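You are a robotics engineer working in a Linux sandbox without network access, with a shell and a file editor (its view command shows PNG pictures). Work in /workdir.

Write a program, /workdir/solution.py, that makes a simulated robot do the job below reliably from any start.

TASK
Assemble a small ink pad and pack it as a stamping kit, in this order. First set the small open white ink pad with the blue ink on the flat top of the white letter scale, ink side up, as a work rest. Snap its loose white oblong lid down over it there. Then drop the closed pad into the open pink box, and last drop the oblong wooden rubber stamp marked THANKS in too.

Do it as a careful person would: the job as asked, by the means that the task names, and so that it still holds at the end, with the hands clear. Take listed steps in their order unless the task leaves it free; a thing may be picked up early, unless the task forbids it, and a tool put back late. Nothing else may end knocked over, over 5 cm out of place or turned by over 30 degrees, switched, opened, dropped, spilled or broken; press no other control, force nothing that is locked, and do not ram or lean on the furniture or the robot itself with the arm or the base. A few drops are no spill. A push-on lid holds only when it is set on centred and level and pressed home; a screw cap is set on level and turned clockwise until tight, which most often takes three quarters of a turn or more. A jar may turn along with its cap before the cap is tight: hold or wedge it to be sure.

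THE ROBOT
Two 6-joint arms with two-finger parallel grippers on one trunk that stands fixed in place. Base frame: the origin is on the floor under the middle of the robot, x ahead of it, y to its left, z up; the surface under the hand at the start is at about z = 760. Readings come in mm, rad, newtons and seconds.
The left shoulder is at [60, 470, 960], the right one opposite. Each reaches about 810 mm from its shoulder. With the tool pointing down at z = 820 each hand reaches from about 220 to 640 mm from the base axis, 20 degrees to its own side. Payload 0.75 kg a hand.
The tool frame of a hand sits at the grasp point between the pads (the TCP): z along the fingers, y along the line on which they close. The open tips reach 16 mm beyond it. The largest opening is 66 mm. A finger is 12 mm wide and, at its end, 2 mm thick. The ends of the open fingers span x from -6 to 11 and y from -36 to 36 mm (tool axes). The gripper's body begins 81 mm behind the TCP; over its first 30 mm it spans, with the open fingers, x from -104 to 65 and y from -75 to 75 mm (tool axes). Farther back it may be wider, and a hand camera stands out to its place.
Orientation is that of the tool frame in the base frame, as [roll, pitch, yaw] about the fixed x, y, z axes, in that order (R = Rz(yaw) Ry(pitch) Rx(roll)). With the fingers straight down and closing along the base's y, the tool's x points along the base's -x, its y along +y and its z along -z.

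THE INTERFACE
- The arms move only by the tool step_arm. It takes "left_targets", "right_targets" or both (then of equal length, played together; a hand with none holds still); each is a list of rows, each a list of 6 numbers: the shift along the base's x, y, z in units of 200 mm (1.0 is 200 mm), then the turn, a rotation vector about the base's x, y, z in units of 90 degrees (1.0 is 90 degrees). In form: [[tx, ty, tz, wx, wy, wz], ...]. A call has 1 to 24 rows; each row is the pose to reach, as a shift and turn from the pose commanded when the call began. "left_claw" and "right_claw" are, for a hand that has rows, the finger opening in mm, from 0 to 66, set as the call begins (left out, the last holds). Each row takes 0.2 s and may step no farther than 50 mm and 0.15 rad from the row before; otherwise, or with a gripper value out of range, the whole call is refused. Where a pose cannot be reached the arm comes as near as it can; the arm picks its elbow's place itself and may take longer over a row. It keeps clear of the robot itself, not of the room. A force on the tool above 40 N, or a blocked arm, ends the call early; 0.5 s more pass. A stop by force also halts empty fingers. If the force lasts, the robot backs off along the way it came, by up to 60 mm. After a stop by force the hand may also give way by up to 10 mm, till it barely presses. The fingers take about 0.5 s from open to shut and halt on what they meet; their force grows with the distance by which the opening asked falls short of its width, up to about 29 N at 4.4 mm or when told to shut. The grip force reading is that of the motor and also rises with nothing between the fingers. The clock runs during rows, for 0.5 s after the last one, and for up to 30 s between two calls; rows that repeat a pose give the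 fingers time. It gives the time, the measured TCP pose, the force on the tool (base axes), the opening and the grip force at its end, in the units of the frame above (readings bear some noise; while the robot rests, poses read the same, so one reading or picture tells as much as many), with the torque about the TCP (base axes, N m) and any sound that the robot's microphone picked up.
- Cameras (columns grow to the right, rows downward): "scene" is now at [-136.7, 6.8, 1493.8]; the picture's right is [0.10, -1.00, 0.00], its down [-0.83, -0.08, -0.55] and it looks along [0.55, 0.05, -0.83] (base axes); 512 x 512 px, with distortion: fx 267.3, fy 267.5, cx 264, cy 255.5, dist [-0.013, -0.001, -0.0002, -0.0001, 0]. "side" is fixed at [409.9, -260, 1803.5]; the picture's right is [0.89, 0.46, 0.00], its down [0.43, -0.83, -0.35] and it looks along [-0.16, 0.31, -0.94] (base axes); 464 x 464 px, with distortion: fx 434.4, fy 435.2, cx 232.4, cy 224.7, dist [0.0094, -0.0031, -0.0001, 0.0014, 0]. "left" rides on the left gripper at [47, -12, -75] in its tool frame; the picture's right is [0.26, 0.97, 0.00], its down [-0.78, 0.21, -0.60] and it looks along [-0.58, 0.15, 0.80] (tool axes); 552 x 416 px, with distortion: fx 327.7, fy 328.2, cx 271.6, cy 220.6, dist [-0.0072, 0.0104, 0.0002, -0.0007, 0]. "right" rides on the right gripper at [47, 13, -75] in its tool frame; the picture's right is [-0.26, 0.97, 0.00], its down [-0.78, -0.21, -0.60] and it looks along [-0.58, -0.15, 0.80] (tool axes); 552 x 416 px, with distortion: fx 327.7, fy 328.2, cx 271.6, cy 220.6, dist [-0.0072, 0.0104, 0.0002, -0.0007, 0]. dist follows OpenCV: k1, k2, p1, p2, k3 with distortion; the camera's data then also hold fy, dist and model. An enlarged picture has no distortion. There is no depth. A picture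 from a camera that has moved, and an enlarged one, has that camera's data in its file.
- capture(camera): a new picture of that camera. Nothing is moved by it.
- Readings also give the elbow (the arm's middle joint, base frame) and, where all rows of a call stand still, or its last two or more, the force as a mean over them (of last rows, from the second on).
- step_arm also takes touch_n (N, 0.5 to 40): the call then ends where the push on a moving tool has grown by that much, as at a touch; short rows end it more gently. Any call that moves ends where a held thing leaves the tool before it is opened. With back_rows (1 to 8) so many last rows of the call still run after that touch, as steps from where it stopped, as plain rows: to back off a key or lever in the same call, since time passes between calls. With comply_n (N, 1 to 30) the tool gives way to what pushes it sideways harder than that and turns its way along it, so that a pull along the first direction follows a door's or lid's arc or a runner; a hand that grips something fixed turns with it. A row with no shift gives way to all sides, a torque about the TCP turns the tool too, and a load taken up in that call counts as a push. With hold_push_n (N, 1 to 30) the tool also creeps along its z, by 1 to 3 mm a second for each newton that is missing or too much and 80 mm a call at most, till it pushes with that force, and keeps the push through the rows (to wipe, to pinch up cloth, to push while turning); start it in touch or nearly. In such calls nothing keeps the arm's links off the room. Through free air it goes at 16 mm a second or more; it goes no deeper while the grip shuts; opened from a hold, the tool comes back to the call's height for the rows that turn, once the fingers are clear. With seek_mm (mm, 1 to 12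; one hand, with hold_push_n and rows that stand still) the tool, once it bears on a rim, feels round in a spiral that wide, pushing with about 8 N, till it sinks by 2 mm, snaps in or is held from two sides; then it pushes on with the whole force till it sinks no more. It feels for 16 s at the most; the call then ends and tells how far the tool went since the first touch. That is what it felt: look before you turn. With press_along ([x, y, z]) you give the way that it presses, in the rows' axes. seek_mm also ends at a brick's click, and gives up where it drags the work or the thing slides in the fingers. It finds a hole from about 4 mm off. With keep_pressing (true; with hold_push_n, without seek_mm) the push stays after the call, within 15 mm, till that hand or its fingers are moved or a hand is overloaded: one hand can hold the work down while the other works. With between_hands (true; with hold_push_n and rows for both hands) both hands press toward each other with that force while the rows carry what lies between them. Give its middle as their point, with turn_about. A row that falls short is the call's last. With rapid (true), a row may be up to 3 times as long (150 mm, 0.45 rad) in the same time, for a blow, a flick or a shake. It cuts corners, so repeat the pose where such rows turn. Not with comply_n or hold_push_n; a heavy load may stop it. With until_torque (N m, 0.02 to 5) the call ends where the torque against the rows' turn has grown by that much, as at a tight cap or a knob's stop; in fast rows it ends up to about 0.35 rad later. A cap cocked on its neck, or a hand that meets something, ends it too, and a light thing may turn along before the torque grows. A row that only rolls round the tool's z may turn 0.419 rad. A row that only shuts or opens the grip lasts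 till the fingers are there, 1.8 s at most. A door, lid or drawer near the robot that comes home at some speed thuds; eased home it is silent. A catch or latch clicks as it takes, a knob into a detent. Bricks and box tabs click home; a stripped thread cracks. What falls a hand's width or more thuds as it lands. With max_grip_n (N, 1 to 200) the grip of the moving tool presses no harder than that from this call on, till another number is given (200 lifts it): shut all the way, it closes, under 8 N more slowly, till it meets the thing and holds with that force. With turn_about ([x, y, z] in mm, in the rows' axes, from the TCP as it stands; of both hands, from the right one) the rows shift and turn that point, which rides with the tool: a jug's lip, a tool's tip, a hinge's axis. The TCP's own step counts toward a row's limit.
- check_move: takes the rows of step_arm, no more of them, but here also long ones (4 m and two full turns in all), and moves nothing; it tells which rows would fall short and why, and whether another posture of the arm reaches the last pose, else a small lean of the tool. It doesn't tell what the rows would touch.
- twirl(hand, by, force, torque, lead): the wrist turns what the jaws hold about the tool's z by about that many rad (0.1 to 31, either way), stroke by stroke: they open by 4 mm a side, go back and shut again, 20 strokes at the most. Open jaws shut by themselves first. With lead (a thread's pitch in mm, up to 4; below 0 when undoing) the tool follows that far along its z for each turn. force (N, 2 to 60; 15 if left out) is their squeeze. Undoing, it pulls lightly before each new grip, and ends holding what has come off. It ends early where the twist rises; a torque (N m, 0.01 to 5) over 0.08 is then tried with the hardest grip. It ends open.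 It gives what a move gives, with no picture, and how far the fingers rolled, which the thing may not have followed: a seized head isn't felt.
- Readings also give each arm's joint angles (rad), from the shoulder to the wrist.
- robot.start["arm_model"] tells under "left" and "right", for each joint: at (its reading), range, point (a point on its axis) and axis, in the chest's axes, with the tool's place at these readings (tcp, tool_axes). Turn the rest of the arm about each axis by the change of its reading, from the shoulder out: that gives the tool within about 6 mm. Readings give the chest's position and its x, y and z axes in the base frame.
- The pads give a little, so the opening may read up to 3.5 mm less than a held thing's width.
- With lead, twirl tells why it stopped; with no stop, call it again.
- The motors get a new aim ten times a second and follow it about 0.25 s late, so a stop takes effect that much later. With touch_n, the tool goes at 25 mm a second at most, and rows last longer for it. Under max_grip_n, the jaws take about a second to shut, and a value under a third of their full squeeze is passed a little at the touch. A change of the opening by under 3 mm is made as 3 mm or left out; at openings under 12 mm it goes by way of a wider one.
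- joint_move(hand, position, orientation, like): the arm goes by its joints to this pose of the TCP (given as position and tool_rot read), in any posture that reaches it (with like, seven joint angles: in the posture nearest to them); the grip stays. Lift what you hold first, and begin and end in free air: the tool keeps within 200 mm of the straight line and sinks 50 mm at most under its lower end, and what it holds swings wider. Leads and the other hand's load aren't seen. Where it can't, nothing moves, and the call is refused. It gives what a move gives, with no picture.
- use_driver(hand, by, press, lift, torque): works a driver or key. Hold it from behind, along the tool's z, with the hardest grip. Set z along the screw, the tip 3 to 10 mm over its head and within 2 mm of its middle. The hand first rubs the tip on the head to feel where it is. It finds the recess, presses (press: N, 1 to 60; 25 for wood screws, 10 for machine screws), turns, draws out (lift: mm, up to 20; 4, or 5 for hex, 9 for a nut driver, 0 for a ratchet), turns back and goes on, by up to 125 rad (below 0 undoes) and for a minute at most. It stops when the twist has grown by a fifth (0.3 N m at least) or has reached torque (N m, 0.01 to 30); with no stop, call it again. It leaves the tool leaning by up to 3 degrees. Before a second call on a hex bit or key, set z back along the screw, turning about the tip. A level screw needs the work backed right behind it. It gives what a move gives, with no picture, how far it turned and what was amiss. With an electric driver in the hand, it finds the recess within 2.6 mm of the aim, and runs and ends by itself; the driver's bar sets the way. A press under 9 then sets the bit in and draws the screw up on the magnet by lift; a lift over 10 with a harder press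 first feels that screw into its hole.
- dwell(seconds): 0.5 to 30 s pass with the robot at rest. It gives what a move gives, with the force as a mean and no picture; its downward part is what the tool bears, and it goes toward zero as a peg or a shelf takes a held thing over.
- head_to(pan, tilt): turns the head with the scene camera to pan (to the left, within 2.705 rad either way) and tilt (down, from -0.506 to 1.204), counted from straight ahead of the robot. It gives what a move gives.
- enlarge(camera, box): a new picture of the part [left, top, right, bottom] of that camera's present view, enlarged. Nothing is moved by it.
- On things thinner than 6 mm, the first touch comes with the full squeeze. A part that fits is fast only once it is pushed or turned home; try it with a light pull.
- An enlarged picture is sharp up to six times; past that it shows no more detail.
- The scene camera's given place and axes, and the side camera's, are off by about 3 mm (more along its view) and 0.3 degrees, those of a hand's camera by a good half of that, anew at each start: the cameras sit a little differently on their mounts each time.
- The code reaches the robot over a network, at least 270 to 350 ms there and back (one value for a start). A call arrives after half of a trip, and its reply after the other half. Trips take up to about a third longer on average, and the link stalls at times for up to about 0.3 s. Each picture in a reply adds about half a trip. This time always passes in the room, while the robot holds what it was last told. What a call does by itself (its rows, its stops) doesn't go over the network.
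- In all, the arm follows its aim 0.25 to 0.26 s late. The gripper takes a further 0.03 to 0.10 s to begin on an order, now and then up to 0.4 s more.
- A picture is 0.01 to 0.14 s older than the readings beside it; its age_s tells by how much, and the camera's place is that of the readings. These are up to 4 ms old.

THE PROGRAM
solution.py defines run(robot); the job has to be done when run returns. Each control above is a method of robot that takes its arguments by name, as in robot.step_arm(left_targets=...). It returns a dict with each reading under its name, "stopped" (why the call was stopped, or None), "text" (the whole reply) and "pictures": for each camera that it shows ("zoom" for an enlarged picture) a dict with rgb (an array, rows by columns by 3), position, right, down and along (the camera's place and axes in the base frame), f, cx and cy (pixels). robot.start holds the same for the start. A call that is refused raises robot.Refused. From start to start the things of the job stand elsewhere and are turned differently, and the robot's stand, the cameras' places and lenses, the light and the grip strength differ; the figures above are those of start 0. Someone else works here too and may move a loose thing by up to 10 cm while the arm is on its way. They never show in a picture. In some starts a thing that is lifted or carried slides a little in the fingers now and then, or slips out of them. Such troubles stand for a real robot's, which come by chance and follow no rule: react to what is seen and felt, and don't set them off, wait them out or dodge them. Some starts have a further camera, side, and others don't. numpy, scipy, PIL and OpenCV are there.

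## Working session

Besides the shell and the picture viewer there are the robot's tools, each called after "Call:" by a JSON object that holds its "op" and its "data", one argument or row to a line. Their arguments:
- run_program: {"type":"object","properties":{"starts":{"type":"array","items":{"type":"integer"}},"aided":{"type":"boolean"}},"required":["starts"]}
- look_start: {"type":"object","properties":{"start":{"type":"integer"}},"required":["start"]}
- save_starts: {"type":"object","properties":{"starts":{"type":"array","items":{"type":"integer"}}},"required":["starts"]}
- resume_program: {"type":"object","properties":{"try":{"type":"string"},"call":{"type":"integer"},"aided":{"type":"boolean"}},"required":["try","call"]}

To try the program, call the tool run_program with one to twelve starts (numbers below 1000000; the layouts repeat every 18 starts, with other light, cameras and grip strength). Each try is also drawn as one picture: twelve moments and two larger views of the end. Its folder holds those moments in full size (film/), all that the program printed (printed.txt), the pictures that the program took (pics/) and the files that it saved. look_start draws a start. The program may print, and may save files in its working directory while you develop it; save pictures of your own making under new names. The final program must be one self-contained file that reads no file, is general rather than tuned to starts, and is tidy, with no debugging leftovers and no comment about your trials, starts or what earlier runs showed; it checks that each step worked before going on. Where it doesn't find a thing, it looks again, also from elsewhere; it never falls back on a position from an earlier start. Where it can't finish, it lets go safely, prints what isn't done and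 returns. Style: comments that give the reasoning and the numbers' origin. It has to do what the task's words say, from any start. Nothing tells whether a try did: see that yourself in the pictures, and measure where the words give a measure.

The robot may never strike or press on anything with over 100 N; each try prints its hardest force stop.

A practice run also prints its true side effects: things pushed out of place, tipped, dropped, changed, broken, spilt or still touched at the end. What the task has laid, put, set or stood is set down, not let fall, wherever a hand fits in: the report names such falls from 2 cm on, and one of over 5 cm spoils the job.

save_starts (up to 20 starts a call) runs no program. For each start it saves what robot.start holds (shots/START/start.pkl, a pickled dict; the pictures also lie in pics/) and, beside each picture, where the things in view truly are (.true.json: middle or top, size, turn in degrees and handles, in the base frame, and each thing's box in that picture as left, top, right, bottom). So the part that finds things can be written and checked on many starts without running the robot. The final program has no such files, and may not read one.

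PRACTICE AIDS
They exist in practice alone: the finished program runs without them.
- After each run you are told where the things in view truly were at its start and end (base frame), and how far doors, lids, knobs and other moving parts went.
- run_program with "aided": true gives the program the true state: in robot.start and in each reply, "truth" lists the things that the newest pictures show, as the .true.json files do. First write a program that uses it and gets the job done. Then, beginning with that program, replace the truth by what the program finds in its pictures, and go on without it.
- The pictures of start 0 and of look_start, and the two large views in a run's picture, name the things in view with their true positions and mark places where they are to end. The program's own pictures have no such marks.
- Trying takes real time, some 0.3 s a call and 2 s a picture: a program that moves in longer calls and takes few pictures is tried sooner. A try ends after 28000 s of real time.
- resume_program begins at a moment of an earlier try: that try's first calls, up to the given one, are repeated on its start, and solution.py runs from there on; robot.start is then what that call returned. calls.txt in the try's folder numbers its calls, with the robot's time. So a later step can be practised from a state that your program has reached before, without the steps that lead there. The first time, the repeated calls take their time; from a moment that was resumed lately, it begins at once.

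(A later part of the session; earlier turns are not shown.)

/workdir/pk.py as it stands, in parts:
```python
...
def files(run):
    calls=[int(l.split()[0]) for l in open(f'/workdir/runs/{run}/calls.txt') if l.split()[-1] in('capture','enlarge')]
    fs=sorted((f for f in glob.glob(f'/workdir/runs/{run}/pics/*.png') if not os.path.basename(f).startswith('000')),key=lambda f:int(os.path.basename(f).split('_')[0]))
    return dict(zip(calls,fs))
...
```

```bash
cd /workdir; cat src/e_job.py; cat wrap.py; cat drops.json
```

```text
# ---------------------------------------------------------------------------
# The job goes in rounds: clear the hands, look at the table, do the next
# step. So each step is checked before the next, and a setback costs a round.
# ---------------------------------------------------------------------------

class Job:
    def __init__(self, robot):
        self.robot, self.bench = robot, Bench()
        self.arms = [Arm(robot, "left"), Arm(robot, "right")]
        self.view = None                         # the head's whole picture, with both hands parked
        self.covered = False                     # whether the lid has been on the pad since the ink was last seen
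        # Where the lid is aimed, in mm along and across the pad; it slips over the ink from 2.5 mm off.
        self.aims = itertools.cycle([(0, 0), (0, 0), (0, 2), (0, -2), (2, 0), (-2, 0)])
        self.packed, self.relayed = [], []

    # Looking

    def find(self, thing, picture, z, give, expected=()):
        return [pose for pose in thing.model.find(picture, z, give, expected) if self.bench.in_front(pose)]

    def glance(self, thing, guess):
        """Look closely with the head at where the thing is thought to be."""
        guess = self.bench.resting(thing, guess)
        picture = photograph(self.robot, "scene", self.view, thing.around(guess, 25))
        fits = self.find(thing, picture, guess[2, 3], FLAT, [guess])
        if fits:
            self.bench.sighted(thing, fits[0])
        return bool(fits)

    def survey(self, thing):
        """Look with the head: where the thing was, then over the whole table in three parts."""
        if thing.pose is not None and self.glance(thing, thing.pose):
            return True
        for y in sorted((0, 330, -330), key=lambda y: 0 if thing.pose is None else abs(y - thing.pose[1, 3])):
            picture = photograph(self.robot, "scene", self.view, outline(420, 440, TABLE_Z, middle=(410, y)))
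            if any(self.glance(thing, guess) for guess in self.find(thing, picture, TABLE_Z, FLAT)):
                return True
        return False

    def search(self, thing):
        """Look with the hands: closely where the thing was, then from above, also behind and into the box."""
        bench, thing.surveyed = self.bench, False
        arm, goal = (None, None) if thing.pose is None or thing.tips is None else self.first_grip(thing, thing)
        if arm:
            arm.fingers(OPEN)
            self.hover(arm, goal, 70, within=6)
            if self.look(arm, thing):
                return True
            bench.failed.append(goal)
        # From 230 mm up, the fingers leave the table in view from 25 mm behind to 110 mm ahead of them.
        places = [(x, y) for x in (230, 330, 430) for y in (130, -130, 420, -420)]
        places += [] if bench.box.pose is None else [bench.box.pose[:2, 3] - (50, 0)]
        likely = next((known.pose[:2, 3] for known in (thing, bench.box) if known.pose is not None), (400, 0))
        for x, y in sorted(places, key=lambda place: np.hypot(*np.add(place, (50, 0)) - likely)):
            arm, goal = self.arms[int(y < 0)], lying(x, y, TABLE_Z + 230, 0) @ DOWN
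            if arm.stretch(goal) < REACH and arm.at_ease(goal):
                self.travel(arm, goal, within=10)
                for points in (None, outline(150, 300, TABLE_Z, middle=(x + 50, y))):
                    for pose in self.find(thing, arm.picture(points), TABLE_Z, thing.model.give):
                        thing.pose = bench.resting(thing, thing.like(pose, thing.pose))
                        return True
        return False

    def take_stock(self):
        """Find all that is not packed yet; returns the things that do not show."""
        bench, pad, lid = self.bench, self.bench.pad, self.bench.lid
        self.view = photograph(self.robot, "scene")
        missing = [thing for thing in (bench.box, bench.scale) if not self.survey(thing)]
        inky = bench.closed not in self.packed and self.survey(pad)
        if inky and bench.closed.pose is not None:
            bench.unshut()
        top = lid if bench.closed.pose is None else bench.closed
        missing += [thing for thing in (top, bench.stamp) if thing not in self.packed and not self.survey(thing)]
        # The hands search only once the head has placed all that it can, and for the stamp only when it is due.
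        missing = [thing for thing in missing
                   if (thing is bench.stamp and top not in self.packed) or not self.search(thing)]
        if inky:
            self.covered = False
        elif top is lid and bench.on_pad(lid.pose):          # snapped or not: lifting the lid will tell
            pad.pose, self.covered = lying(*lid.pose[:2, 3], pad.pose[2, 3], yaw_of(lid.pose)), True
        elif top is lid and self.search(pad):
            self.covered = False
        elif top is lid and self.covered and lid not in missing:         # the ink has gone along with the lid
            bench.shut(lid.pose)
        elif top is lid:
            missing.append(pad)
        return missing

    def look(self, arm, thing, model=None):
        """Find a near thing with the hand's camera; lying level at a known height, it shows where the hand truly is."""
        model, askew = model or thing.model, []
        for points in (thing.around(thing.pose, 20), None):
            picture = arm.picture(points)
            for seen in model.find(picture, thing.pose[2, 3], model.give, [thing.pose]):
                if apart(seen, thing.pose) < 150:
                    seen = thing.like(seen, thing.pose)
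                    for pose in [thing.pose] * thing.surveyed + [self.bench.resting(thing, seen)]:
                        if arm.calibrate(pose @ inverse(seen) @ arm.pose):
                            thing.pose, thing.surveyed = pose, False
                            return True
                    askew.append(seen)
        if askew:                                # it may lie on something; an outline alone can also mislead
            level = model.find(picture, thing.pose[2, 3], LEVEL, [thing.pose])
            thing.pose = next((thing.like(pose, thing.pose) for pose in level if apart(pose, askew[0]) < 30), askew[0])
            thing.surveyed = False
        return bool(askew)

    def check_grip(self, arm):
        """See how the thing sits in the fingers now: it may have slid down or swung between them."""
        thing, held = arm.held, arm.pose @ arm.grip
        if not arm.holding():
            raise Setback(f"the {thing.name} is not in the fingers")
        tips = arm.pose @ inverse(DOWN)
        guesses = [shifted(tips @ leaning(0, swing, 0) @ inverse(tips) @ held, (0, 0, -slide))
                   for slide in (0, 3, 6, 9, -3) for swing in (0, -14, 14)]
        fits = thing.model.find(arm.picture(thing.around(held, 14)), held[2, 3], thing.model.give, guesses)
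        if fits:
            arm.grip = inverse(arm.pose) @ thing.like(fits[0], held)

    # Handling

    def travel(self, arm, goal, margin=20.0, within=3.0):
        """Keep the margin from all on the table, but carry things no higher than need be; the other hand makes way."""
        for other in self.arms:
            if other is not arm and apart(other.pose, self.parking(other)) > 50:
                self.park(other)
        body = self.bench.body(arm, arm.opening)
        poses = [arm.pose_at(joints) for joints in arm.path(goal)]
        heights = np.array([pose[2, 3] for pose in poses])
        clear = heights + margin - [self.bench.headroom(pose, body, margin, [arm.held]) for pose in poses]
        levels = np.maximum(maximum_filter1d(clear, 3), heights.min() if arm.held else heights)
        arm.move(goal, within, [shifted(pose, (0, 0, lift)) for pose, lift in zip(poses, levels - heights)])

    def hover(self, arm, goal, back, margin=20.0, within=3.0):
        """Stand back from a tool pose along the fingers, so that the camera sees what lies there."""
        pose = goal @ frame((back / 4, 0, -back))
        short = margin - self.bench.headroom(pose, self.bench.body(arm, arm.opening), margin, [arm.held])
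        self.travel(arm, shifted(pose, (0, 0, max(0, short))), margin, within)

    def approach(self, arm, base, plan, back):
        """Bring the held thing over the scale or the box, and follow if that has been moved meanwhile."""
        for _ in range(3):
            expected = base.pose
            self.hover(arm, self.planned(plan(arm)), back, within=6)
            self.survey(base)
            if apart(base.pose, expected) < 10:
                return
        raise Setback(f"the {base.name} keeps moving")

    @staticmethod
    def parking(arm):
        """High and to the side, out of the head's view of the work."""
        return lying(280, 420 * arm.sign, TABLE_Z + 270, 0) @ DOWN

    def park(self, arm):
        if arm.pose[2, 3] < TABLE_Z + 200:
            self.travel(arm, self.parking(arm), within=30)
        if not arm.parked:
            arm.jump(self.parking(arm))

    @staticmethod
    def planned(goal):
        if goal is None:
            raise Setback("no hand gets to the place")
        return goal

    def take(self, arm, thing):
        """Close in on the thing in two stages, looking at each; start over if it has been moved."""
        arm.fingers(OPEN)
        for _ in range(4):
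            planned = thing.pose
            grip = inverse(self.planned(self.bench.plan_grip(arm, thing))) @ planned
            for back, margin, within in ((70, 20, 6), (20, 4, 2)):
                self.hover(arm, thing.pose @ inverse(grip), back, margin, within)
                arm.check_mount()
                if not self.look(arm, thing):
                    raise Setback(f"the {thing.name} is not where it was")
                if np.any(np.abs(difference(thing.pose, planned)) > np.repeat([12, 10 * DEG], 3)):
                    break
            else:
                break
        else:
            raise Setback(f"the {thing.name} keeps moving")
        goal = thing.pose @ inverse(grip)
        arm.move(goal @ frame((0, 0, -thing.size[2] + thing.tips - 3)), within=2)
        short = arm.lower(goal, (4, 0))
        if short > 1.5 and arm.lower(goal, [-min(short, 4)]) > 5:
            raise Setback(f"a finger landed on something beside the {thing.name}")
        arm.held, arm.grip = thing, inverse(arm.pose) @ thing.pose
        arm.fingers(0, thing.squeeze)
        if not arm.holding():
            raise Setback(f"the fingers missed the {thing.name}")

    def let_go(self, arm, opening):
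        thing, arm.held = arm.held, None
        thing.pose, thing.surveyed = self.bench.resting(thing, arm.pose @ arm.grip), False
        arm.fingers(opening)

    def put_down(self, arm, goal):
        """Set the held thing down gently; the tool stays about 1.5 mm above its aim."""
        place = self.bench.resting(arm.held, goal @ arm.grip)
        self.travel(arm, shifted(goal, (0, 0, 20)))
        self.check_grip(arm)
        arm.lower(place @ inverse(arm.grip), (5, -1.5))
        self.let_go(arm, OPEN)

    def by_distance(self, thing):
        return sorted(self.arms, key=lambda arm: np.hypot(*(arm.shoulder - thing.pose[:3, 3])[:2]))

    def first_grip(self, thing, toward):
        """An arm that gets at the thing, if possible the one nearer to where it is to go, and its grip."""
        for arm in self.by_distance(toward):
            goal = self.bench.plan_grip(arm, thing)
            if goal is not None:
                return arm, goal
        return None, None

    def draw_out(self, thing):
        """Where no grip fits, put the fingertips on top of the thing and draw it into the open."""
        bench = self.bench
        arm = next((arm for arm in self.by_distance(thing) if bench.plan_touch(arm, thing) is not None), self.arms[0])
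        arm.fingers(OPEN)
        self.hover(arm, self.planned(bench.plan_touch(arm, thing)), 70, within=6)
        arm.check_mount()
        if not self.look(arm, thing):
            raise Setback(f"the {thing.name} is not where it was")
        if self.first_grip(thing, thing)[0] is None:
            goal, way = self.planned(bench.plan_touch(arm, thing)), self.planned(bench.plan_drag(self.arms, thing))
            arm.fingers(NARROW)
            self.travel(arm, shifted(goal, (0, 0, 15)), margin=4, within=2)
            # The arm gives about 1.4 mm a newton downward, so this presses with some 5 N; sideways it trails by 15 mm.
            way *= 1 + 15 / np.linalg.norm(way)
            arm.follow(arm.path(*(shifted(goal, way * part - (0, 0, 7)) for part in np.linspace(-0.2, 1, 13).clip(0))))
            thing.pose = bench.resting(thing, shifted(thing.pose, difference(arm.pose, goal)[:3]))
            arm.move(shifted(arm.pose, (0, 0, 25)), within=10)

    def fetch(self, thing, toward, plan):
        """Take the thing; returns the hand if there is a plan for it, else sets it down where it is better to take."""
        bench = self.bench
        arm, goal = self.first_grip(thing, toward)
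        if arm is None:
            bench.ease()
            if self.first_grip(thing, toward)[0] is None:
                self.draw_out(thing)
            arm, goal = self.first_grip(thing, toward)
        if arm is None:
            raise Setback(f"no hand gets at the {thing.name}")
        try:
            self.take(arm, thing)
        except Setback:
            bench.failed.append(goal)
            raise
        if plan(arm) is not None:
            return arm
        place = bench.plan_handover(arm, self.by_distance(toward)[0], self.view)
        if place is None or self.relayed.count(thing) > 1:
            bench.ease()
        self.relayed.append(thing)
        self.put_down(arm, self.planned(place))
        return None

    def put_back(self, arm):
        """Set the held thing down where it came from, else on a bare spot, else right below the hand."""
        bench = self.bench
        goal = bench.plan_set(arm, bench.resting(arm.held, arm.held.pose), [bench.pad] if self.covered else [])
        if goal is None:
            goal = bench.plan_handover(arm, arm, self.view)
        if goal is None:
            bench.ease()
            goal = bench.plan_set(arm, bench.resting(arm.held, arm.pose @ arm.grip))
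        self.put_down(arm, self.planned(goal))

    def clear_hands(self):
        """Put back whatever is still held, and park."""
        for arm in self.arms:
            if arm.held:
                arm.note(self.robot.dwell(seconds=0.5))
                if arm.holding():
                    self.put_back(arm)
                else:
                    self.bench.fell(arm.held)
                    self.let_go(arm, OPEN)
        for arm in sorted(self.arms, key=lambda arm: arm.pose[2, 3]):
            self.park(arm)

    # The steps

    def rest_pad(self, arm):
        self.approach(arm, self.bench.scale, self.bench.plan_rest, 20)
        self.put_down(arm, self.planned(self.bench.plan_rest(arm)))

    def snap_lid(self, arm):
        bench, pad = self.bench, self.bench.pad
        self.glance(pad, pad.pose)
        # With the seat at this place in the tool's frame, the camera sees the ink past lid and fingers.
        aside = self.planned(bench.plan_seat(arm)) @ frame(arm.grip[:3, 3] - (29, 56 * arm.sign, 46))
        snapped = False
        for tries in range(4):
            self.travel(arm, aside, margin=12)
            self.check_grip(arm)
            if not self.look(arm, pad):
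                break
            self.covered = False
            if tries == 3 or not bench.on_scale(pad) or bench.plan_seat(arm, slack=5) is None:
                raise Setback("the lid does not go on")
            snapped = self.seat_lid(arm)
        if not snapped:
            raise Setback("the ink pad is not where it was")
        # No ink is left on the scale: the pad has come up with the lid, so the snap holds.
        bench.shut(bench.lid.like(pad.pose, arm.pose @ arm.grip))
        arm.held, arm.grip = bench.closed, arm.grip @ frame((0, 0, -SEATED))
        self.put_down(arm, self.planned(bench.plan_set(arm, bench.closed.pose)))

    def seat_lid(self, arm):
        """Lower the lid over the ink and, if it gets down to the base, press it home; returns whether it snapped."""
        seat = self.bench.pad.pose @ frame((*next(self.aims), SEATED))
        seat = self.bench.pad.like(seat, arm.pose @ arm.grip)
        arm.move(shifted(seat, (0, 0, 20)) @ inverse(arm.grip))
        self.check_grip(arm)
        arm.move(shifted(seat, (0, 0, 12)) @ inverse(arm.grip), within=0.8)
        # The lid rests 1.7 mm above its seat on the base, 7 mm above it on the ink.
        self.covered = arm.lower(seat @ inverse(arm.grip), (5, 1)) < 4.4
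        return self.covered and arm.press((7, 14, 21, 28), "snap")

    def pack(self, arm):
        bench, box, thing = self.bench, self.bench.box, arm.held
        self.approach(arm, box, bench.plan_release, 130)
        if thing is bench.closed and self.glance(bench.pad, thing.pose):
            raise Setback("the lid has come off")
        if not (self.look(arm, box, Rim()) or box.surveyed):
            raise Setback("the box is not under the hand")
        self.check_grip(arm)
        goal = self.planned(bench.plan_release(arm))
        above = max(0, TABLE_Z + box.size[2] + 12 - (goal @ arm.grip)[2, 3])
        self.travel(arm, shifted(goal, (0, 0, above)), margin=8, within=2)
        if arm.lower(goal, above * np.array([0.75, 0.5, 0.25, 0])) > 10:
            raise Setback("the hand does not get into the box")
        self.let_go(arm, thing.size[1] + 6)
        self.hover(arm, arm.pose, 90, within=10)
        arm.fingers(OPEN)
        if self.look(arm, thing) and bench.in_box(thing):
            self.packed.append(thing)

    def left_to_do(self):
        bench, shut = self.bench, self.bench.closed.pose is not None
        steps = [("set the ink pad on the scale", shut or bench.on_scale(bench.pad),
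                  (bench.pad, bench.scale, bench.plan_rest, self.rest_pad)),
                 ("snap the lid on", shut, (bench.lid, bench.pad, bench.plan_seat, self.snap_lid)),
                 ("drop the closed pad into the box", bench.closed in self.packed,
                  (bench.closed, bench.box, bench.plan_release, self.pack)),
                 ("drop the stamp into the box", bench.stamp in self.packed,
                  (bench.stamp, bench.box, bench.plan_release, self.pack))]
        return {words: step for words, done, step in steps if not done}

    def work(self):
        """One round: see how things stand and do the first step that is left."""
        bench, lid, missing = self.bench, self.bench.lid, self.take_stock()
        self.packed += [thing for thing in (bench.closed, bench.stamp)
                        if thing not in self.packed and bench.in_box(thing)]
        for thing, base, plan, step in self.left_to_do().values():
            if thing in missing or base in missing or bench.box.pose is None:
                raise Setback("not to be seen: " + ", ".join(thing.name for thing in missing))
            if (self.covered and bench.on_pad(lid.pose)) or (thing is bench.pad and bench.blocks_pan(lid.pose)):
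                thing, plan = lid, lambda arm: None                  # the lid goes aside first
            arm = self.fetch(thing, base, plan)
            if arm:
                step(arm)
            return

    def attempt(self, action):
        """Returns whether the action went through. Whatever stops it, the hands must still be cleared afterwards."""
        try:
            action()
        except Exception as setback:
            print(f"{type(setback).__name__}: {setback}")
            return False
        return True


def run(robot):
    job = Job(robot)
    robot.head_to(pan=0, tilt=0.95)              # the table's working part in the middle of the picture
    for _ in range(20):                          # six rounds do if nothing goes wrong
        if job.left_to_do() and job.attempt(job.clear_hands):
            job.attempt(job.work)
    for _ in range(3):
        if job.attempt(job.clear_hands):
            break
    print("Not done: " + "; ".join(job.left_to_do()) if job.left_to_do() else "Done.")
"dev wrapper: logs what the job does to log.txt"
import sys; sys.path.insert(0,'/workdir')
import main, numpy as np, builtins, traceback, time
from main import *
np.set_printoptions(linewidth=250,suppress=True,precision=1)
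T0=time.time(); OUT=None; N=[0]; T=[0]; TRUTH={}
def log(*a): print(f"[{N[0]} {T[0]:.0f}s]",*a,file=OUT,flush=True)
def P(p): return 'None' if p is None else f"{p[:3,3]} y{yaw_of(p)/DEG:.1f} t{tilt_of(p)/DEG:.1f}"
def D(d): return f"{d[:3]}{d[3:]/DEG}"
NAMES={'ink pad':'blue dye ink pad','lid':'blue dye pad lid','closed pad':'blue dye pad lid','stamp':'wooden stamp','box':'gift box','scale':'letter scale'}
def tr(t):
    x=TRUTH.get(NAMES[t.name]); return '' if not x else f"TRUE {x['centre'][:2]} z{x['foot_top_z'][0]} y{x['yaw']} t{x['tilt']}"
class Proxy:
    def __init__(s,r): s._r=r; s.start=r.start; s.Refused=r.Refused
    def __getattr__(s,n):
        f=getattr(s._r,n)
        def g(**k):
            o=f(**k); N[0]+=1; T[0]=o.get('time',T[0])
            if n in('capture','enlarge'):
                TRUTH.clear(); TRUTH.update({t['name']:t for t in o.get('truth',[]) if 'centre' in t})
            for l in o['text'].split('\n'):
                if l.startswith('heard') or 'short' in l: log('   !',l[:200])
            if o.get('stopped'): log('   STOPPED',o['stopped'])
            return o
        return g
def hook(cls,name,after,before=None):
    f=getattr(cls,name)
    def g(self,*a,**k):
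        b=before(self,*a,**k) if before else None; n=N[0]
        r=f(self,*a,**k); after(self,r,b,N[0]-n,*a,**k); return r
    setattr(cls,name,g)
F=lambda s: np.round(s.reply.get(s.side+'_mean force',s.reply[s.side+'_wrist_force']))
hook(Arm,'move',lambda s,r,b,n,goal,*a,**k: log('  move',s.side[0],n,goal[:3,3],D(difference(s.pose,goal)),'F',F(s),f's{s.stretch(goal):.0f}'))
hook(Arm,'lower',lambda s,r,b,n,goal,h: log('  lower',n,D(difference(s.pose,goal)),'F',F(s)))
hook(Arm,'press',lambda s,r,b,n,*f: log('  press',n-1,D(difference(s.pose,b)),'F',F(s)),lambda s,*f:s.pose)
hook(Arm,'fingers',lambda s,r,b,n,o,*a: log('  fingers',o,s.opening,s.reply[s.side+'_finger_force']))
hook(Arm,'check_mount',lambda s,r,b,n: n and log('  mount',s.mount_checked,(s.mount-b)[:3,3]),lambda s:s.mount)
hook(Job,'glance',lambda s,r,b,n,t,g: log(' glance',t.name,r,P(t.pose),tr(t)))
hook(Job,'search',lambda s,r,b,n,t: log(' SEARCH',t.name,r,P(t.pose),tr(t)))
hook(Job,'look',lambda s,r,b,n,arm,t,*a: log(' look',t.name,r,n,P(t.pose),'err',D(difference(arm.pose,arm.read)),'new',D(difference(arm.pose,b)),'j5 %.2f'%arm.joints[4],'sh',SH,tr(t)),lambda s,arm,*a:arm.pose)
hook(Job,'check_grip',lambda s,r,b,n,arm: log(' grip',arm.held.name,'UNSEEN' if arm.grip is b else D(difference(arm.grip,b)),arm.grip[:3,3],'sh',SH,P(arm.pose@arm.grip),tr(arm.held)),lambda s,arm:arm.grip)
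hook(Bench,'plan_drag',lambda s,r,b,n,a,t: log(' plan_drag',r))
for nm in('draw_out','put_back','take','put_down','pack','work','rest_pad','snap_lid','seat_lid'):
    hook(Job,nm,lambda *a,**k:None,lambda s,*a,nm=nm,**k: log(nm.upper(),*[getattr(x,'name',getattr(x,'side','')) for x in a]))
SH=[]
_find=Model.find; _fit=Model.fit
def fit(self,*a):
    r=_fit(self,*a); SH.append(round(float(r[1]),2)); SH.sort(reverse=True); del SH[2:]; return r
def find(self,*a,**k): SH.clear(); return _find(self,*a,**k)
Model.fit=fit; Model.find=find
import os,json
def inject(robot):
    "practice only: let the held thing go at a chosen point of a carry (drops.json: [[thing, test on (p, gap to box, gap to scale)], ...] keyed by the box's x)"
    if not os.path.exists('/workdir/drops.json'): return
    plans=json.load(open('/workdir/drops.json')); key=str(int(next(t for t in robot.start['truth'] if t['name']=='gift box' and 'centre' in t)['centre'][0]))
    todo=list(plans.get(key,plans.get('*',[]))); log('DROPS',key,todo); J=[]
    hook(Job,'__init__',lambda s,*a,**k: J.append(s))
    _follow=Arm.follow
    def follow(a,path):
        b=J[0].bench
        if todo and a.held and a.held.name==todo[0][0] and len(path)>3:
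            fine=[p+(q-p)*k/5 for p,q in zip(path,path[1:]) for k in range(5)]
            for i,q in enumerate(fine[1:],1):
                p=a.pose_at(q)@a.grip; pts=apply(p,a.held.underside)
                gap=lambda t: 999 if t.pose is None else (np.abs(apply(inverse(t.pose),pts)[:,:2])-t.size[:2]/2).max(axis=1).min()
                if eval(todo[0][1],dict(z=p[2,3]-760,box=gap(b.box),scale=gap(b.scale),pad=gap(b.pad))):
                    _follow(a,path[:i//5+1]+[q,q]); log('INJECTED DROP',todo.pop(0),P(a.pose@a.grip))
                    a.fingers(OPEN); raise Setback('dropped on purpose')
        return _follow(a,path)
    Arm.follow=follow
def run(robot):
    global OUT; OUT=open('log.txt','w')
    def pr(*a): log('PRINT',*a); builtins.print(N[0],*a)
    main.print=pr
    inject(robot)
    try: main.run(Proxy(robot))
    except Exception: log(traceback.format_exc()); raise
    finally: log('CPU',round(time.process_time()),'WALL',round(time.time()-T0))
{"420": [["lid", "0<scale<8"], ["stamp", "z>90 and box<8"]], "407": [["ink pad", "-25<scale<-15"], ["closed pad", "z>90 and box<8"]], "353": [["lid", "pad<-12"], ["stamp", "z>90 and box<-12"]]}
```

```bash
cd /workdir; cat ds.py; cat lg.sh; cat rep.py; ls runs; ls runs/024; ls shots
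```

```text
import pickle,numpy as np,cv2
from ba import camR,project
STARTS=[18,19,20,21,22,27,30,31,32]
NAMES={'pad':'blue dye ink pad','lid':'blue dye pad lid','stamp':'wooden stamp','box':'gift box','scale':'letter scale'}
def load(s):
    L=pickle.load(open(f'runs/006_start{s}/log.pkl','rb')); T={t['name']:t for t in L['start']['truth'] if 'centre' in t}
    return L,{k:T[n] for k,n in NAMES.items()}
def pics(L,tag): return [e['pic'] for e in L['log'] if e['tag']==tag]
def grid(ims,cols):
    h=max(i.shape[0] for i in ims);w=max(i.shape[1] for i in ims); W=np.zeros((h*((len(ims)+cols-1)//cols),w*cols,3),np.uint8)
    for k,i in enumerate(ims): W[k//cols*h:k//cols*h+i.shape[0],k%cols*w:k%cols*w+i.shape[1]]=i
    return W
def save(W,n='pics/a.png'): cv2.imwrite(n,W[...,::-1])
def rect(p,c,yaw,z,hx,hy,s):
    "top view, object's x to the right, y up"
    X,Y=np.meshgrid(np.arange(-hx*s,hx*s)/s,-np.arange(-hy*s,hy*s)/s); a=np.radians(yaw)
    G=np.stack([c[0]+X*np.cos(a)-Y*np.sin(a),c[1]+X*np.sin(a)+Y*np.cos(a),X*0+z],-1)
    uv=project(p,camR(p),p['position'],G).astype(np.float32)
    return cv2.remap(p['rgb'],uv[...,0],uv[...,1],cv2.INTER_CUBIC)
def runpic(f):
    import json
    d=json.load(open(f[:-4]+'.json')); d=d.get('camera',d) if isinstance(d.get('camera'),dict) else d
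    d['rgb']=cv2.imread(f)[...,::-1].copy(); return d
#!/bin/bash
# lg.sh run pattern-from [n]
sed -n "/$2/,\$p" runs/$1/log.txt | grep -v "glance.*True\|fingers\|  move" | sed 's/\.0 t0\.0//; s/  */ /g; s/\[ /[/g' | cut -c1-210 | head -${3:-30}
"rep.py RUN: compact view of recovery events"
import sys,re
for r in sys.argv[1:]:
    print('==',r); last=None
    for l in open(f'runs/{r}/log.txt'):
        if re.search('INJECT|PRINT|DRAW|plan_drag|SEARCH|PUT_BACK|STOPPED|Trace|look.*False|UNSEEN',l) or (last and re.search(r' look |TAKE',l)):
            last=re.search('INJECT|DRAW|plan_drag|SEARCH',l) or (last and 'TAKE' in l)
            l=re.sub(r'err .* sh ','sh ',l); l=re.sub(r' +',' ',l.strip()).replace('.0,',',').replace('.0 ',' ').replace('[ ','[')
            print(l[:150])
002_start0
003_start0
004_start0
005_start0
005_start1
005_start2
006_start18
006_start19
006_start20
006_start21
006_start22
006_start27
006_start30
006_start31
006_start32
007_start0
008_start18
009_start18
010_start18
011_start18
012_start18
013_start18
014_start18
015_start18
016_start18
017_start0
018_start12
018_start14
018_start18
018_start3
018_start5
018_start6
019_start1
019_start12
019_start14
019_start3
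019_start5
019_start6
020_start12
021_start38
021_start40
021_start43
021_start44
021_start45
021_start46
021_start47
021_start49
022_start40
022_start44
022_start51
022_start52
022_start53
022_start54
023_start55
023_start56
023_start57
023_start58
023_start59
023_start60
023_start61
023_start62
023_start63
023_start64
023_start65
023_start66
024_start60
024_start73
024_start74
024_start77
0
1
10
11
12
13
14
15
16
17
2
3
4
5
6
7
8
9ls: cannot access 'runs/024': No such file or directory
```

View /workdir/start0/pics/000_scene.png

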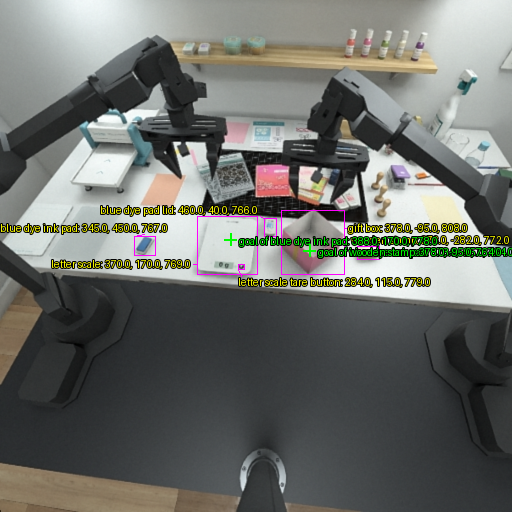

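```bash
cd /workdir; cp -r src src_v3; python3 rep.py 024_start73 024_start74 024_start77; cat pk.py sheet.py
```

```text
== 024_start73
[89 181s] INJECTED DROP ['lid', '0<scale<8'] [312.5 38.1 785.6] y-72.6 t0.6
[90 182s] PRINT Setback: dropped on purpose
[133 258s] look ink pad False 2 [388. 170.2 778. ] y-43.2 t0 sh [0.0] TRUE [373, 111.0] z804 y-134 t0
[161 317s] STOPPED stopped in row 13 (left hand): the held thing left the tool; the commanded pose is now the measured one
[161 317s] PRINT Setback: the left hand stopped in row 13 (left hand): the held thing left the tool; the commanded pose is now the measured one
[186 361s] SEARCH closed pad True [337.8 58.1 771.2] y-76 t16 TRUE [343, 54.0] z766 y-167 t16
[186 361s] TAKE right closed pad
[198 398s] look closed pad True 2 [347. 55.1 770.1] y-81.8 t16 sh [1, 0.62] TRUE [343, 54.0] z766 y-167 t16
[243 489s] INJECTED DROP ['stamp', 'z>90 and box<8'] [434.2 -231.2 881.3] y40.7 t8.0
[244 491s] PRINT Setback: dropped on purpose
[262 525s] look stamp False 2 [434.5 -231. 760. ] y40.8 t0 sh [0.58, 0.51] TRUE [526, -359.0] z760 y-101 t90
[269 545s] SEARCH stamp True [518.1 -357.7 760. ] y101.5 t0 TRUE [526, -359.0] z760 y-101 t90
[269 545s] TAKE right stamp
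[275 562s] look stamp True 2 [526.8 -348.5 760. ] y74.8 t0 sh [0.83, 0.68] TRUE [526, -359.0] z760 y-101 t90
[280 571s] look stamp False 2 [575.1 -337. 760. ] y46 t0 sh [0.7, 0.7] TRUE [526, -359.0] z760 y-101 t90
[280 571s] PRINT Setback: the stamp is not where it was
[295 600s] look stamp False 2 [575.1 -337. 760. ] y46 t0 sh [0.66, 0.66] TRUE [526, -359.0] z760 y-101 t90
[305 626s] SEARCH stamp True [521.8 -362.3 760. ] y95.6 t0 TRUE [526, -359.0] z760 y-101 t90
[305 626s] TAKE right stamp
[310 638s] look stamp True 2 [524.1 -358.8 760. ] y74.3 t0 sh [0.79, 0.79] TRUE [526, -359.0] z760 y-101 t90
[315 650s] look stamp False 2 [524.1 -358.8 760. ] y74.3 t0 sh [0.63, 0.5] TRUE [526, -359.0] z760 y-101 t90
[315 650s] PRINT Setback: the stamp is not where it was
[329 681s] look stamp False 2 [575.5 -337.8 760. ] y44.1 t0 sh [0.68, 0.61] TRUE [526, -359.0] z760 y-101 t90
[329 681s] PRINT Setback: the stamp is not where it was
[346 716s] look stamp False 2 [575.5 -337.8 760. ] y44.1 t0 sh [0.69, 0.65] TRUE [526, -359.0] z760 y-101 t90
[356 744s] SEARCH stamp True [517.3 -359.8 760. ] y103.1 t0 TRUE [526, -359.0] z760 y-101 t90
[356 744s] TAKE right stamp
[362 760s] look stamp False 2 [517.3 -359.8 760. ] y103.1 t0 sh [0.64, 0.63] TRUE [526, -359.0] z760 y-101 t90
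[362 760s] PRINT Setback: the stamp is not where it was
[379 794s] look stamp False 2 [517.3 -359.8 760. ] y103.1 t0 sh [0.59, 0.57] TRUE [526, -359.0] z760 y-101 t90
[389 821s] SEARCH stamp True [516.2 -360.3 760. ] y104.7 t0 TRUE [526, -359.0] z760 y-101 t90
[389 821s] TAKE right stamp
[394 834s] look stamp False 2 [516.2 -360.3 760. ] y104.7 t0 sh [0.46, 0.43] TRUE [526, -359.0] z760 y-101 t90
[394 834s] PRINT Setback: the stamp is not where it was
[411 872s] look stamp False 2 [516.2 -360.3 760. ] y104.7 t0 sh [0.66, 0.64] TRUE [526, -359.0] z760 y-101 t90
[421 900s] SEARCH stamp True [520.1 -359.1 760. ] y97.4 t0 TRUE [526, -359.0] z760 y-101 t90
[421 900s] TAKE right stamp
[426 913s] look stamp True 2 [525.9 -359.9 760. ] y83.2 t0 sh [0.74, 0.45] TRUE [526, -359.0] z760 y-101 t90
[430 923s] STOPPED stopped in row 7 (right hand): the force on the tool passed its limit at 40 N (the readings are from after the stop); the commanded
[430 923s] PRINT Setback: the right hand stopped in row 7 (right hand): the force on the tool passed its limit at 40 N (the readings are from after th
[442 952s] look stamp False 2 [527. -356. 760.] y75.3 t0 sh [0.68, 0.68] TRUE [526, -359.0] z760 y-101 t90
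[442 952s] PRINT Setback: the stamp is not where it was
[455 984s] look stamp False 2 [526.9 -356. 760. ] y75.4 t0 sh [0.64, 0.63] TRUE [526, -359.0] z760 y-101 t90
[455 984s] PRINT Setback: the stamp is not where it was
[474 1030s] PRINT Setback: a finger landed on something beside the stamp
[489 1068s] look stamp False 2 [526.9 -355.9 760. ] y75.3 t0 sh [0.61, 0.61] TRUE [526, -359.0] z760 y-101 t90
[489 1068s] PRINT Setback: the stamp is not where it was
[504 1108s] look stamp False 2 [526.9 -356. 760. ] y75.4 t0 sh [0.66, 0.66] TRUE [526, -359.0] z760 y-101 t90
[504 1108s] PRINT Setback: the stamp is not where it was
[548 1218s] PRINT Done.
== 024_start74
[29 42s] INJECTED DROP ['ink pad', '-25<scale<-15'] [319. 275.5 797.7] y-39.8 t0.2
[30 44s] PRINT Setback: dropped on purpose
[41 58s] DRAW_OUT ink pad
[45 73s] look ink pad True 1 [323.7 287.3 760. ] y0.4 t0 sh [1, 1.0] TRUE [322, 287.0] z760 y90 t0
[45 73s] plan_drag [17.3 10. 0. ]
[49 83s] TAKE left ink pad
[52 89s] look ink pad True 1 [343.7 353.3 760. ] y-1.8 t0 sh [0.88, 0.0] TRUE [342, 353.0] z760 y88 t0
[134 268s] look ink pad False 2 [387.7 168.7 778. ] y-41.9 t0 sh [0.0] TRUE [368, 108.0] z804 y48 t0
[198 406s] INJECTED DROP ['closed pad', 'z>90 and box<8'] [311. -45.3 880.5] y-113 t4.8
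[199 409s] PRINT Setback: dropped on purpose
[314 704s] PRINT Done.
== 024_start77
[90 164s] INJECTED DROP ['lid', 'pad<-12'] [414.8 194.5 802.7] y-31.7 t0.3
[91 166s] PRINT Setback: dropped on purpose
[108 198s] SEARCH lid True [415.1 199.8 778. ] y-25.2 t0 TRUE [411, 205.0] z778 y-116 t21
[108 198s] DRAW_OUT lid
[113 209s] look lid True 2 [420.2 201.8 777.2] y-25.5 t0 sh [0.62, 0.62] TRUE [411, 205.0] z778 y-116 t21
[113 209s] plan_drag None
[113 209s] PRINT Setback: no hand gets to the place
[128 240s] SEARCH lid True [415.1 199.6 778. ] y-25.5 t0 TRUE [411, 205.0] z778 y-116 t21
[128 240s] DRAW_OUT lid
[132 249s] look lid True 2 [420.4 201.1 777.4] y-24.9 t0 sh [0.65, 0.65] TRUE [411, 205.0] z778 y-116 t21
[132 249s] plan_drag None
[132 249s] PRINT Setback: no hand gets to the place
[147 280s] SEARCH lid True [415. 199.5 778. ] y-25.4 t0 TRUE [411, 205.0] z778 y-116 t21
[147 280s] DRAW_OUT lid
[151 289s] look lid True 2 [420.6 201.7 777.1] y-25.3 t0 sh [0.65, 0.6] TRUE [411, 205.0] z778 y-116 t21
[151 289s] plan_drag None
[151 289s] PRINT Setback: no hand gets to the place
[166 320s] SEARCH lid True [413.7 198.5 778. ] y-26.1 t0 TRUE [411, 205.0] z778 y-116 t21
[166 320s] DRAW_OUT lid
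[170 329s] look lid True 2 [415.3 199.7 786.3] y-25.9 t20.8 sh [0.6, 0.6] TRUE [411, 205.0] z778 y-116 t21
[200 378s] look ink pad False 2 [395.5 169.3 778. ] y-41.3 t0 sh [0.0] TRUE [371, 113.0] z801 y48 t1
[267 522s] INJECTED DROP ['stamp', 'z>90 and box<-12'] [306.9 -132.9 879.4] y-0.8 t9.8
[268 524s] PRINT Setback: dropped on purpose
[311 626s] PRINT Done.
"pk.py run call... -> picture files of these calls"
import sys,glob,os
def files(run):
    calls=[int(l.split()[0]) for l in open(f'/workdir/runs/{run}/calls.txt') if l.split()[-1] in('capture','enlarge')]
    fs=sorted((f for f in glob.glob(f'/workdir/runs/{run}/pics/*.png') if not os.path.basename(f).startswith('000')),key=lambda f:int(os.path.basename(f).split('_')[0]))
    return dict(zip(calls,fs))
if __name__=='__main__':
    F=files(sys.argv[1]); print(*[F[int(c)] for c in sys.argv[2:]])
import sys
from PIL import Image,ImageDraw
def sheet(files,out,cols=3,scale=1.0):
    ims=[Image.open(f).convert('RGB') for f in files]
    w=int(max(i.width for i in ims)*scale);h=int(max(i.height for i in ims)*scale)
    rows=(len(ims)+cols-1)//cols
    W=Image.new('RGB',(w*cols,h*rows))
    for k,(i,f) in enumerate(zip(ims,files)):
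        if scale!=1: i=i.resize((int(i.width*scale),int(i.height*scale)),Image.LANCZOS)
        ImageDraw.Draw(i).text((3,3),'/'.join(f.split('/')[-3::2]),fill=(255,255,0))
        W.paste(i,((k%cols)*w,(k//cols)*h))
    W.save(out)
if __name__=='__main__':
    sheet(sys.argv[4:],sys.argv[1],int(sys.argv[2]),float(sys.argv[3]))
```

```bash
cd /workdir; python3 - <<'E'
import pk
F=pk.files('024_start73'); print([c for c in F if 244<c<510])
F=pk.files('024_start77'); print([c for c in F if 90<c<175])
E
python3 sheet.py pics/a.png 3 0.8 $(python3 pk.py 024_start73 261 268 274 279 425 441 2>/dev/null)
```

```text
[250, 251, 252, 253, 254, 255, 256, 261, 262, 266, 267, 269, 274, 275, 277, 279, 280, 284, 285, 286, 287, 288, 289, 290, 294, 295, 298, 299, 301, 302, 305, 309, 310, 314, 315, 319, 320, 321, 322, 326, 328, 329, 334, 335, 336, 337, 338, 339, 340, 345, 346, 349, 350, 352, 353, 356, 361, 362, 367, 368, 369, 370, 371, 372, 373, 378, 379, 382, 383, 385, 386, 389, 393, 394, 399, 400, 401, 402, 403, 404, 405, 410, 411, 414, 415, 417, 418, 421, 425, 426, 428, 429, 434, 435, 436, 437, 441, 442, 446, 447, 448, 449, 454, 455, 460, 461, 462, 463, 468, 470, 480, 481, 482, 483, 488, 489, 494, 495, 496, 497, 503, 504]
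[97, 98, 99, 100, 101, 102, 103, 104, 105, 108, 112, 113, 117, 118, 119, 120, 121, 122, 123, 124, 125, 128, 131, 132, 136, 137, 138, 139, 140, 141, 142, 143, 144, 147, 150, 151, 155, 156, 157, 158, 159, 160, 161, 162, 163, 166, 169, 170, 173, 174]Traceback (most recent call last):
  File "/workdir/sheet.py", line 14, in <module>
    sheet(sys.argv[4:],sys.argv[1],int(sys.argv[2]),float(sys.argv[3]))
    ~~~~~^^^^^^^^^^^^^^^^^^^^^^^^^^^^^^^^^^^^^^^^^^^^^^^^^^^^^^^^^^^^^^
  File "/workdir/sheet.py", line 5, in sheet
    w=int(max(i.width for i in ims)*scale);h=int(max(i.height for i in ims)*scale)
          ~~~^^^^^^^^^^^^^^^^^^^^^^
ValueError: max() iterable argument is empty
```

```bash
cd /workdir; python3 sheet.py pics/a.png 3 0.8 $(python3 pk.py 024_start73 251 269 274 279 425 441)
```

```text
(no output)
```

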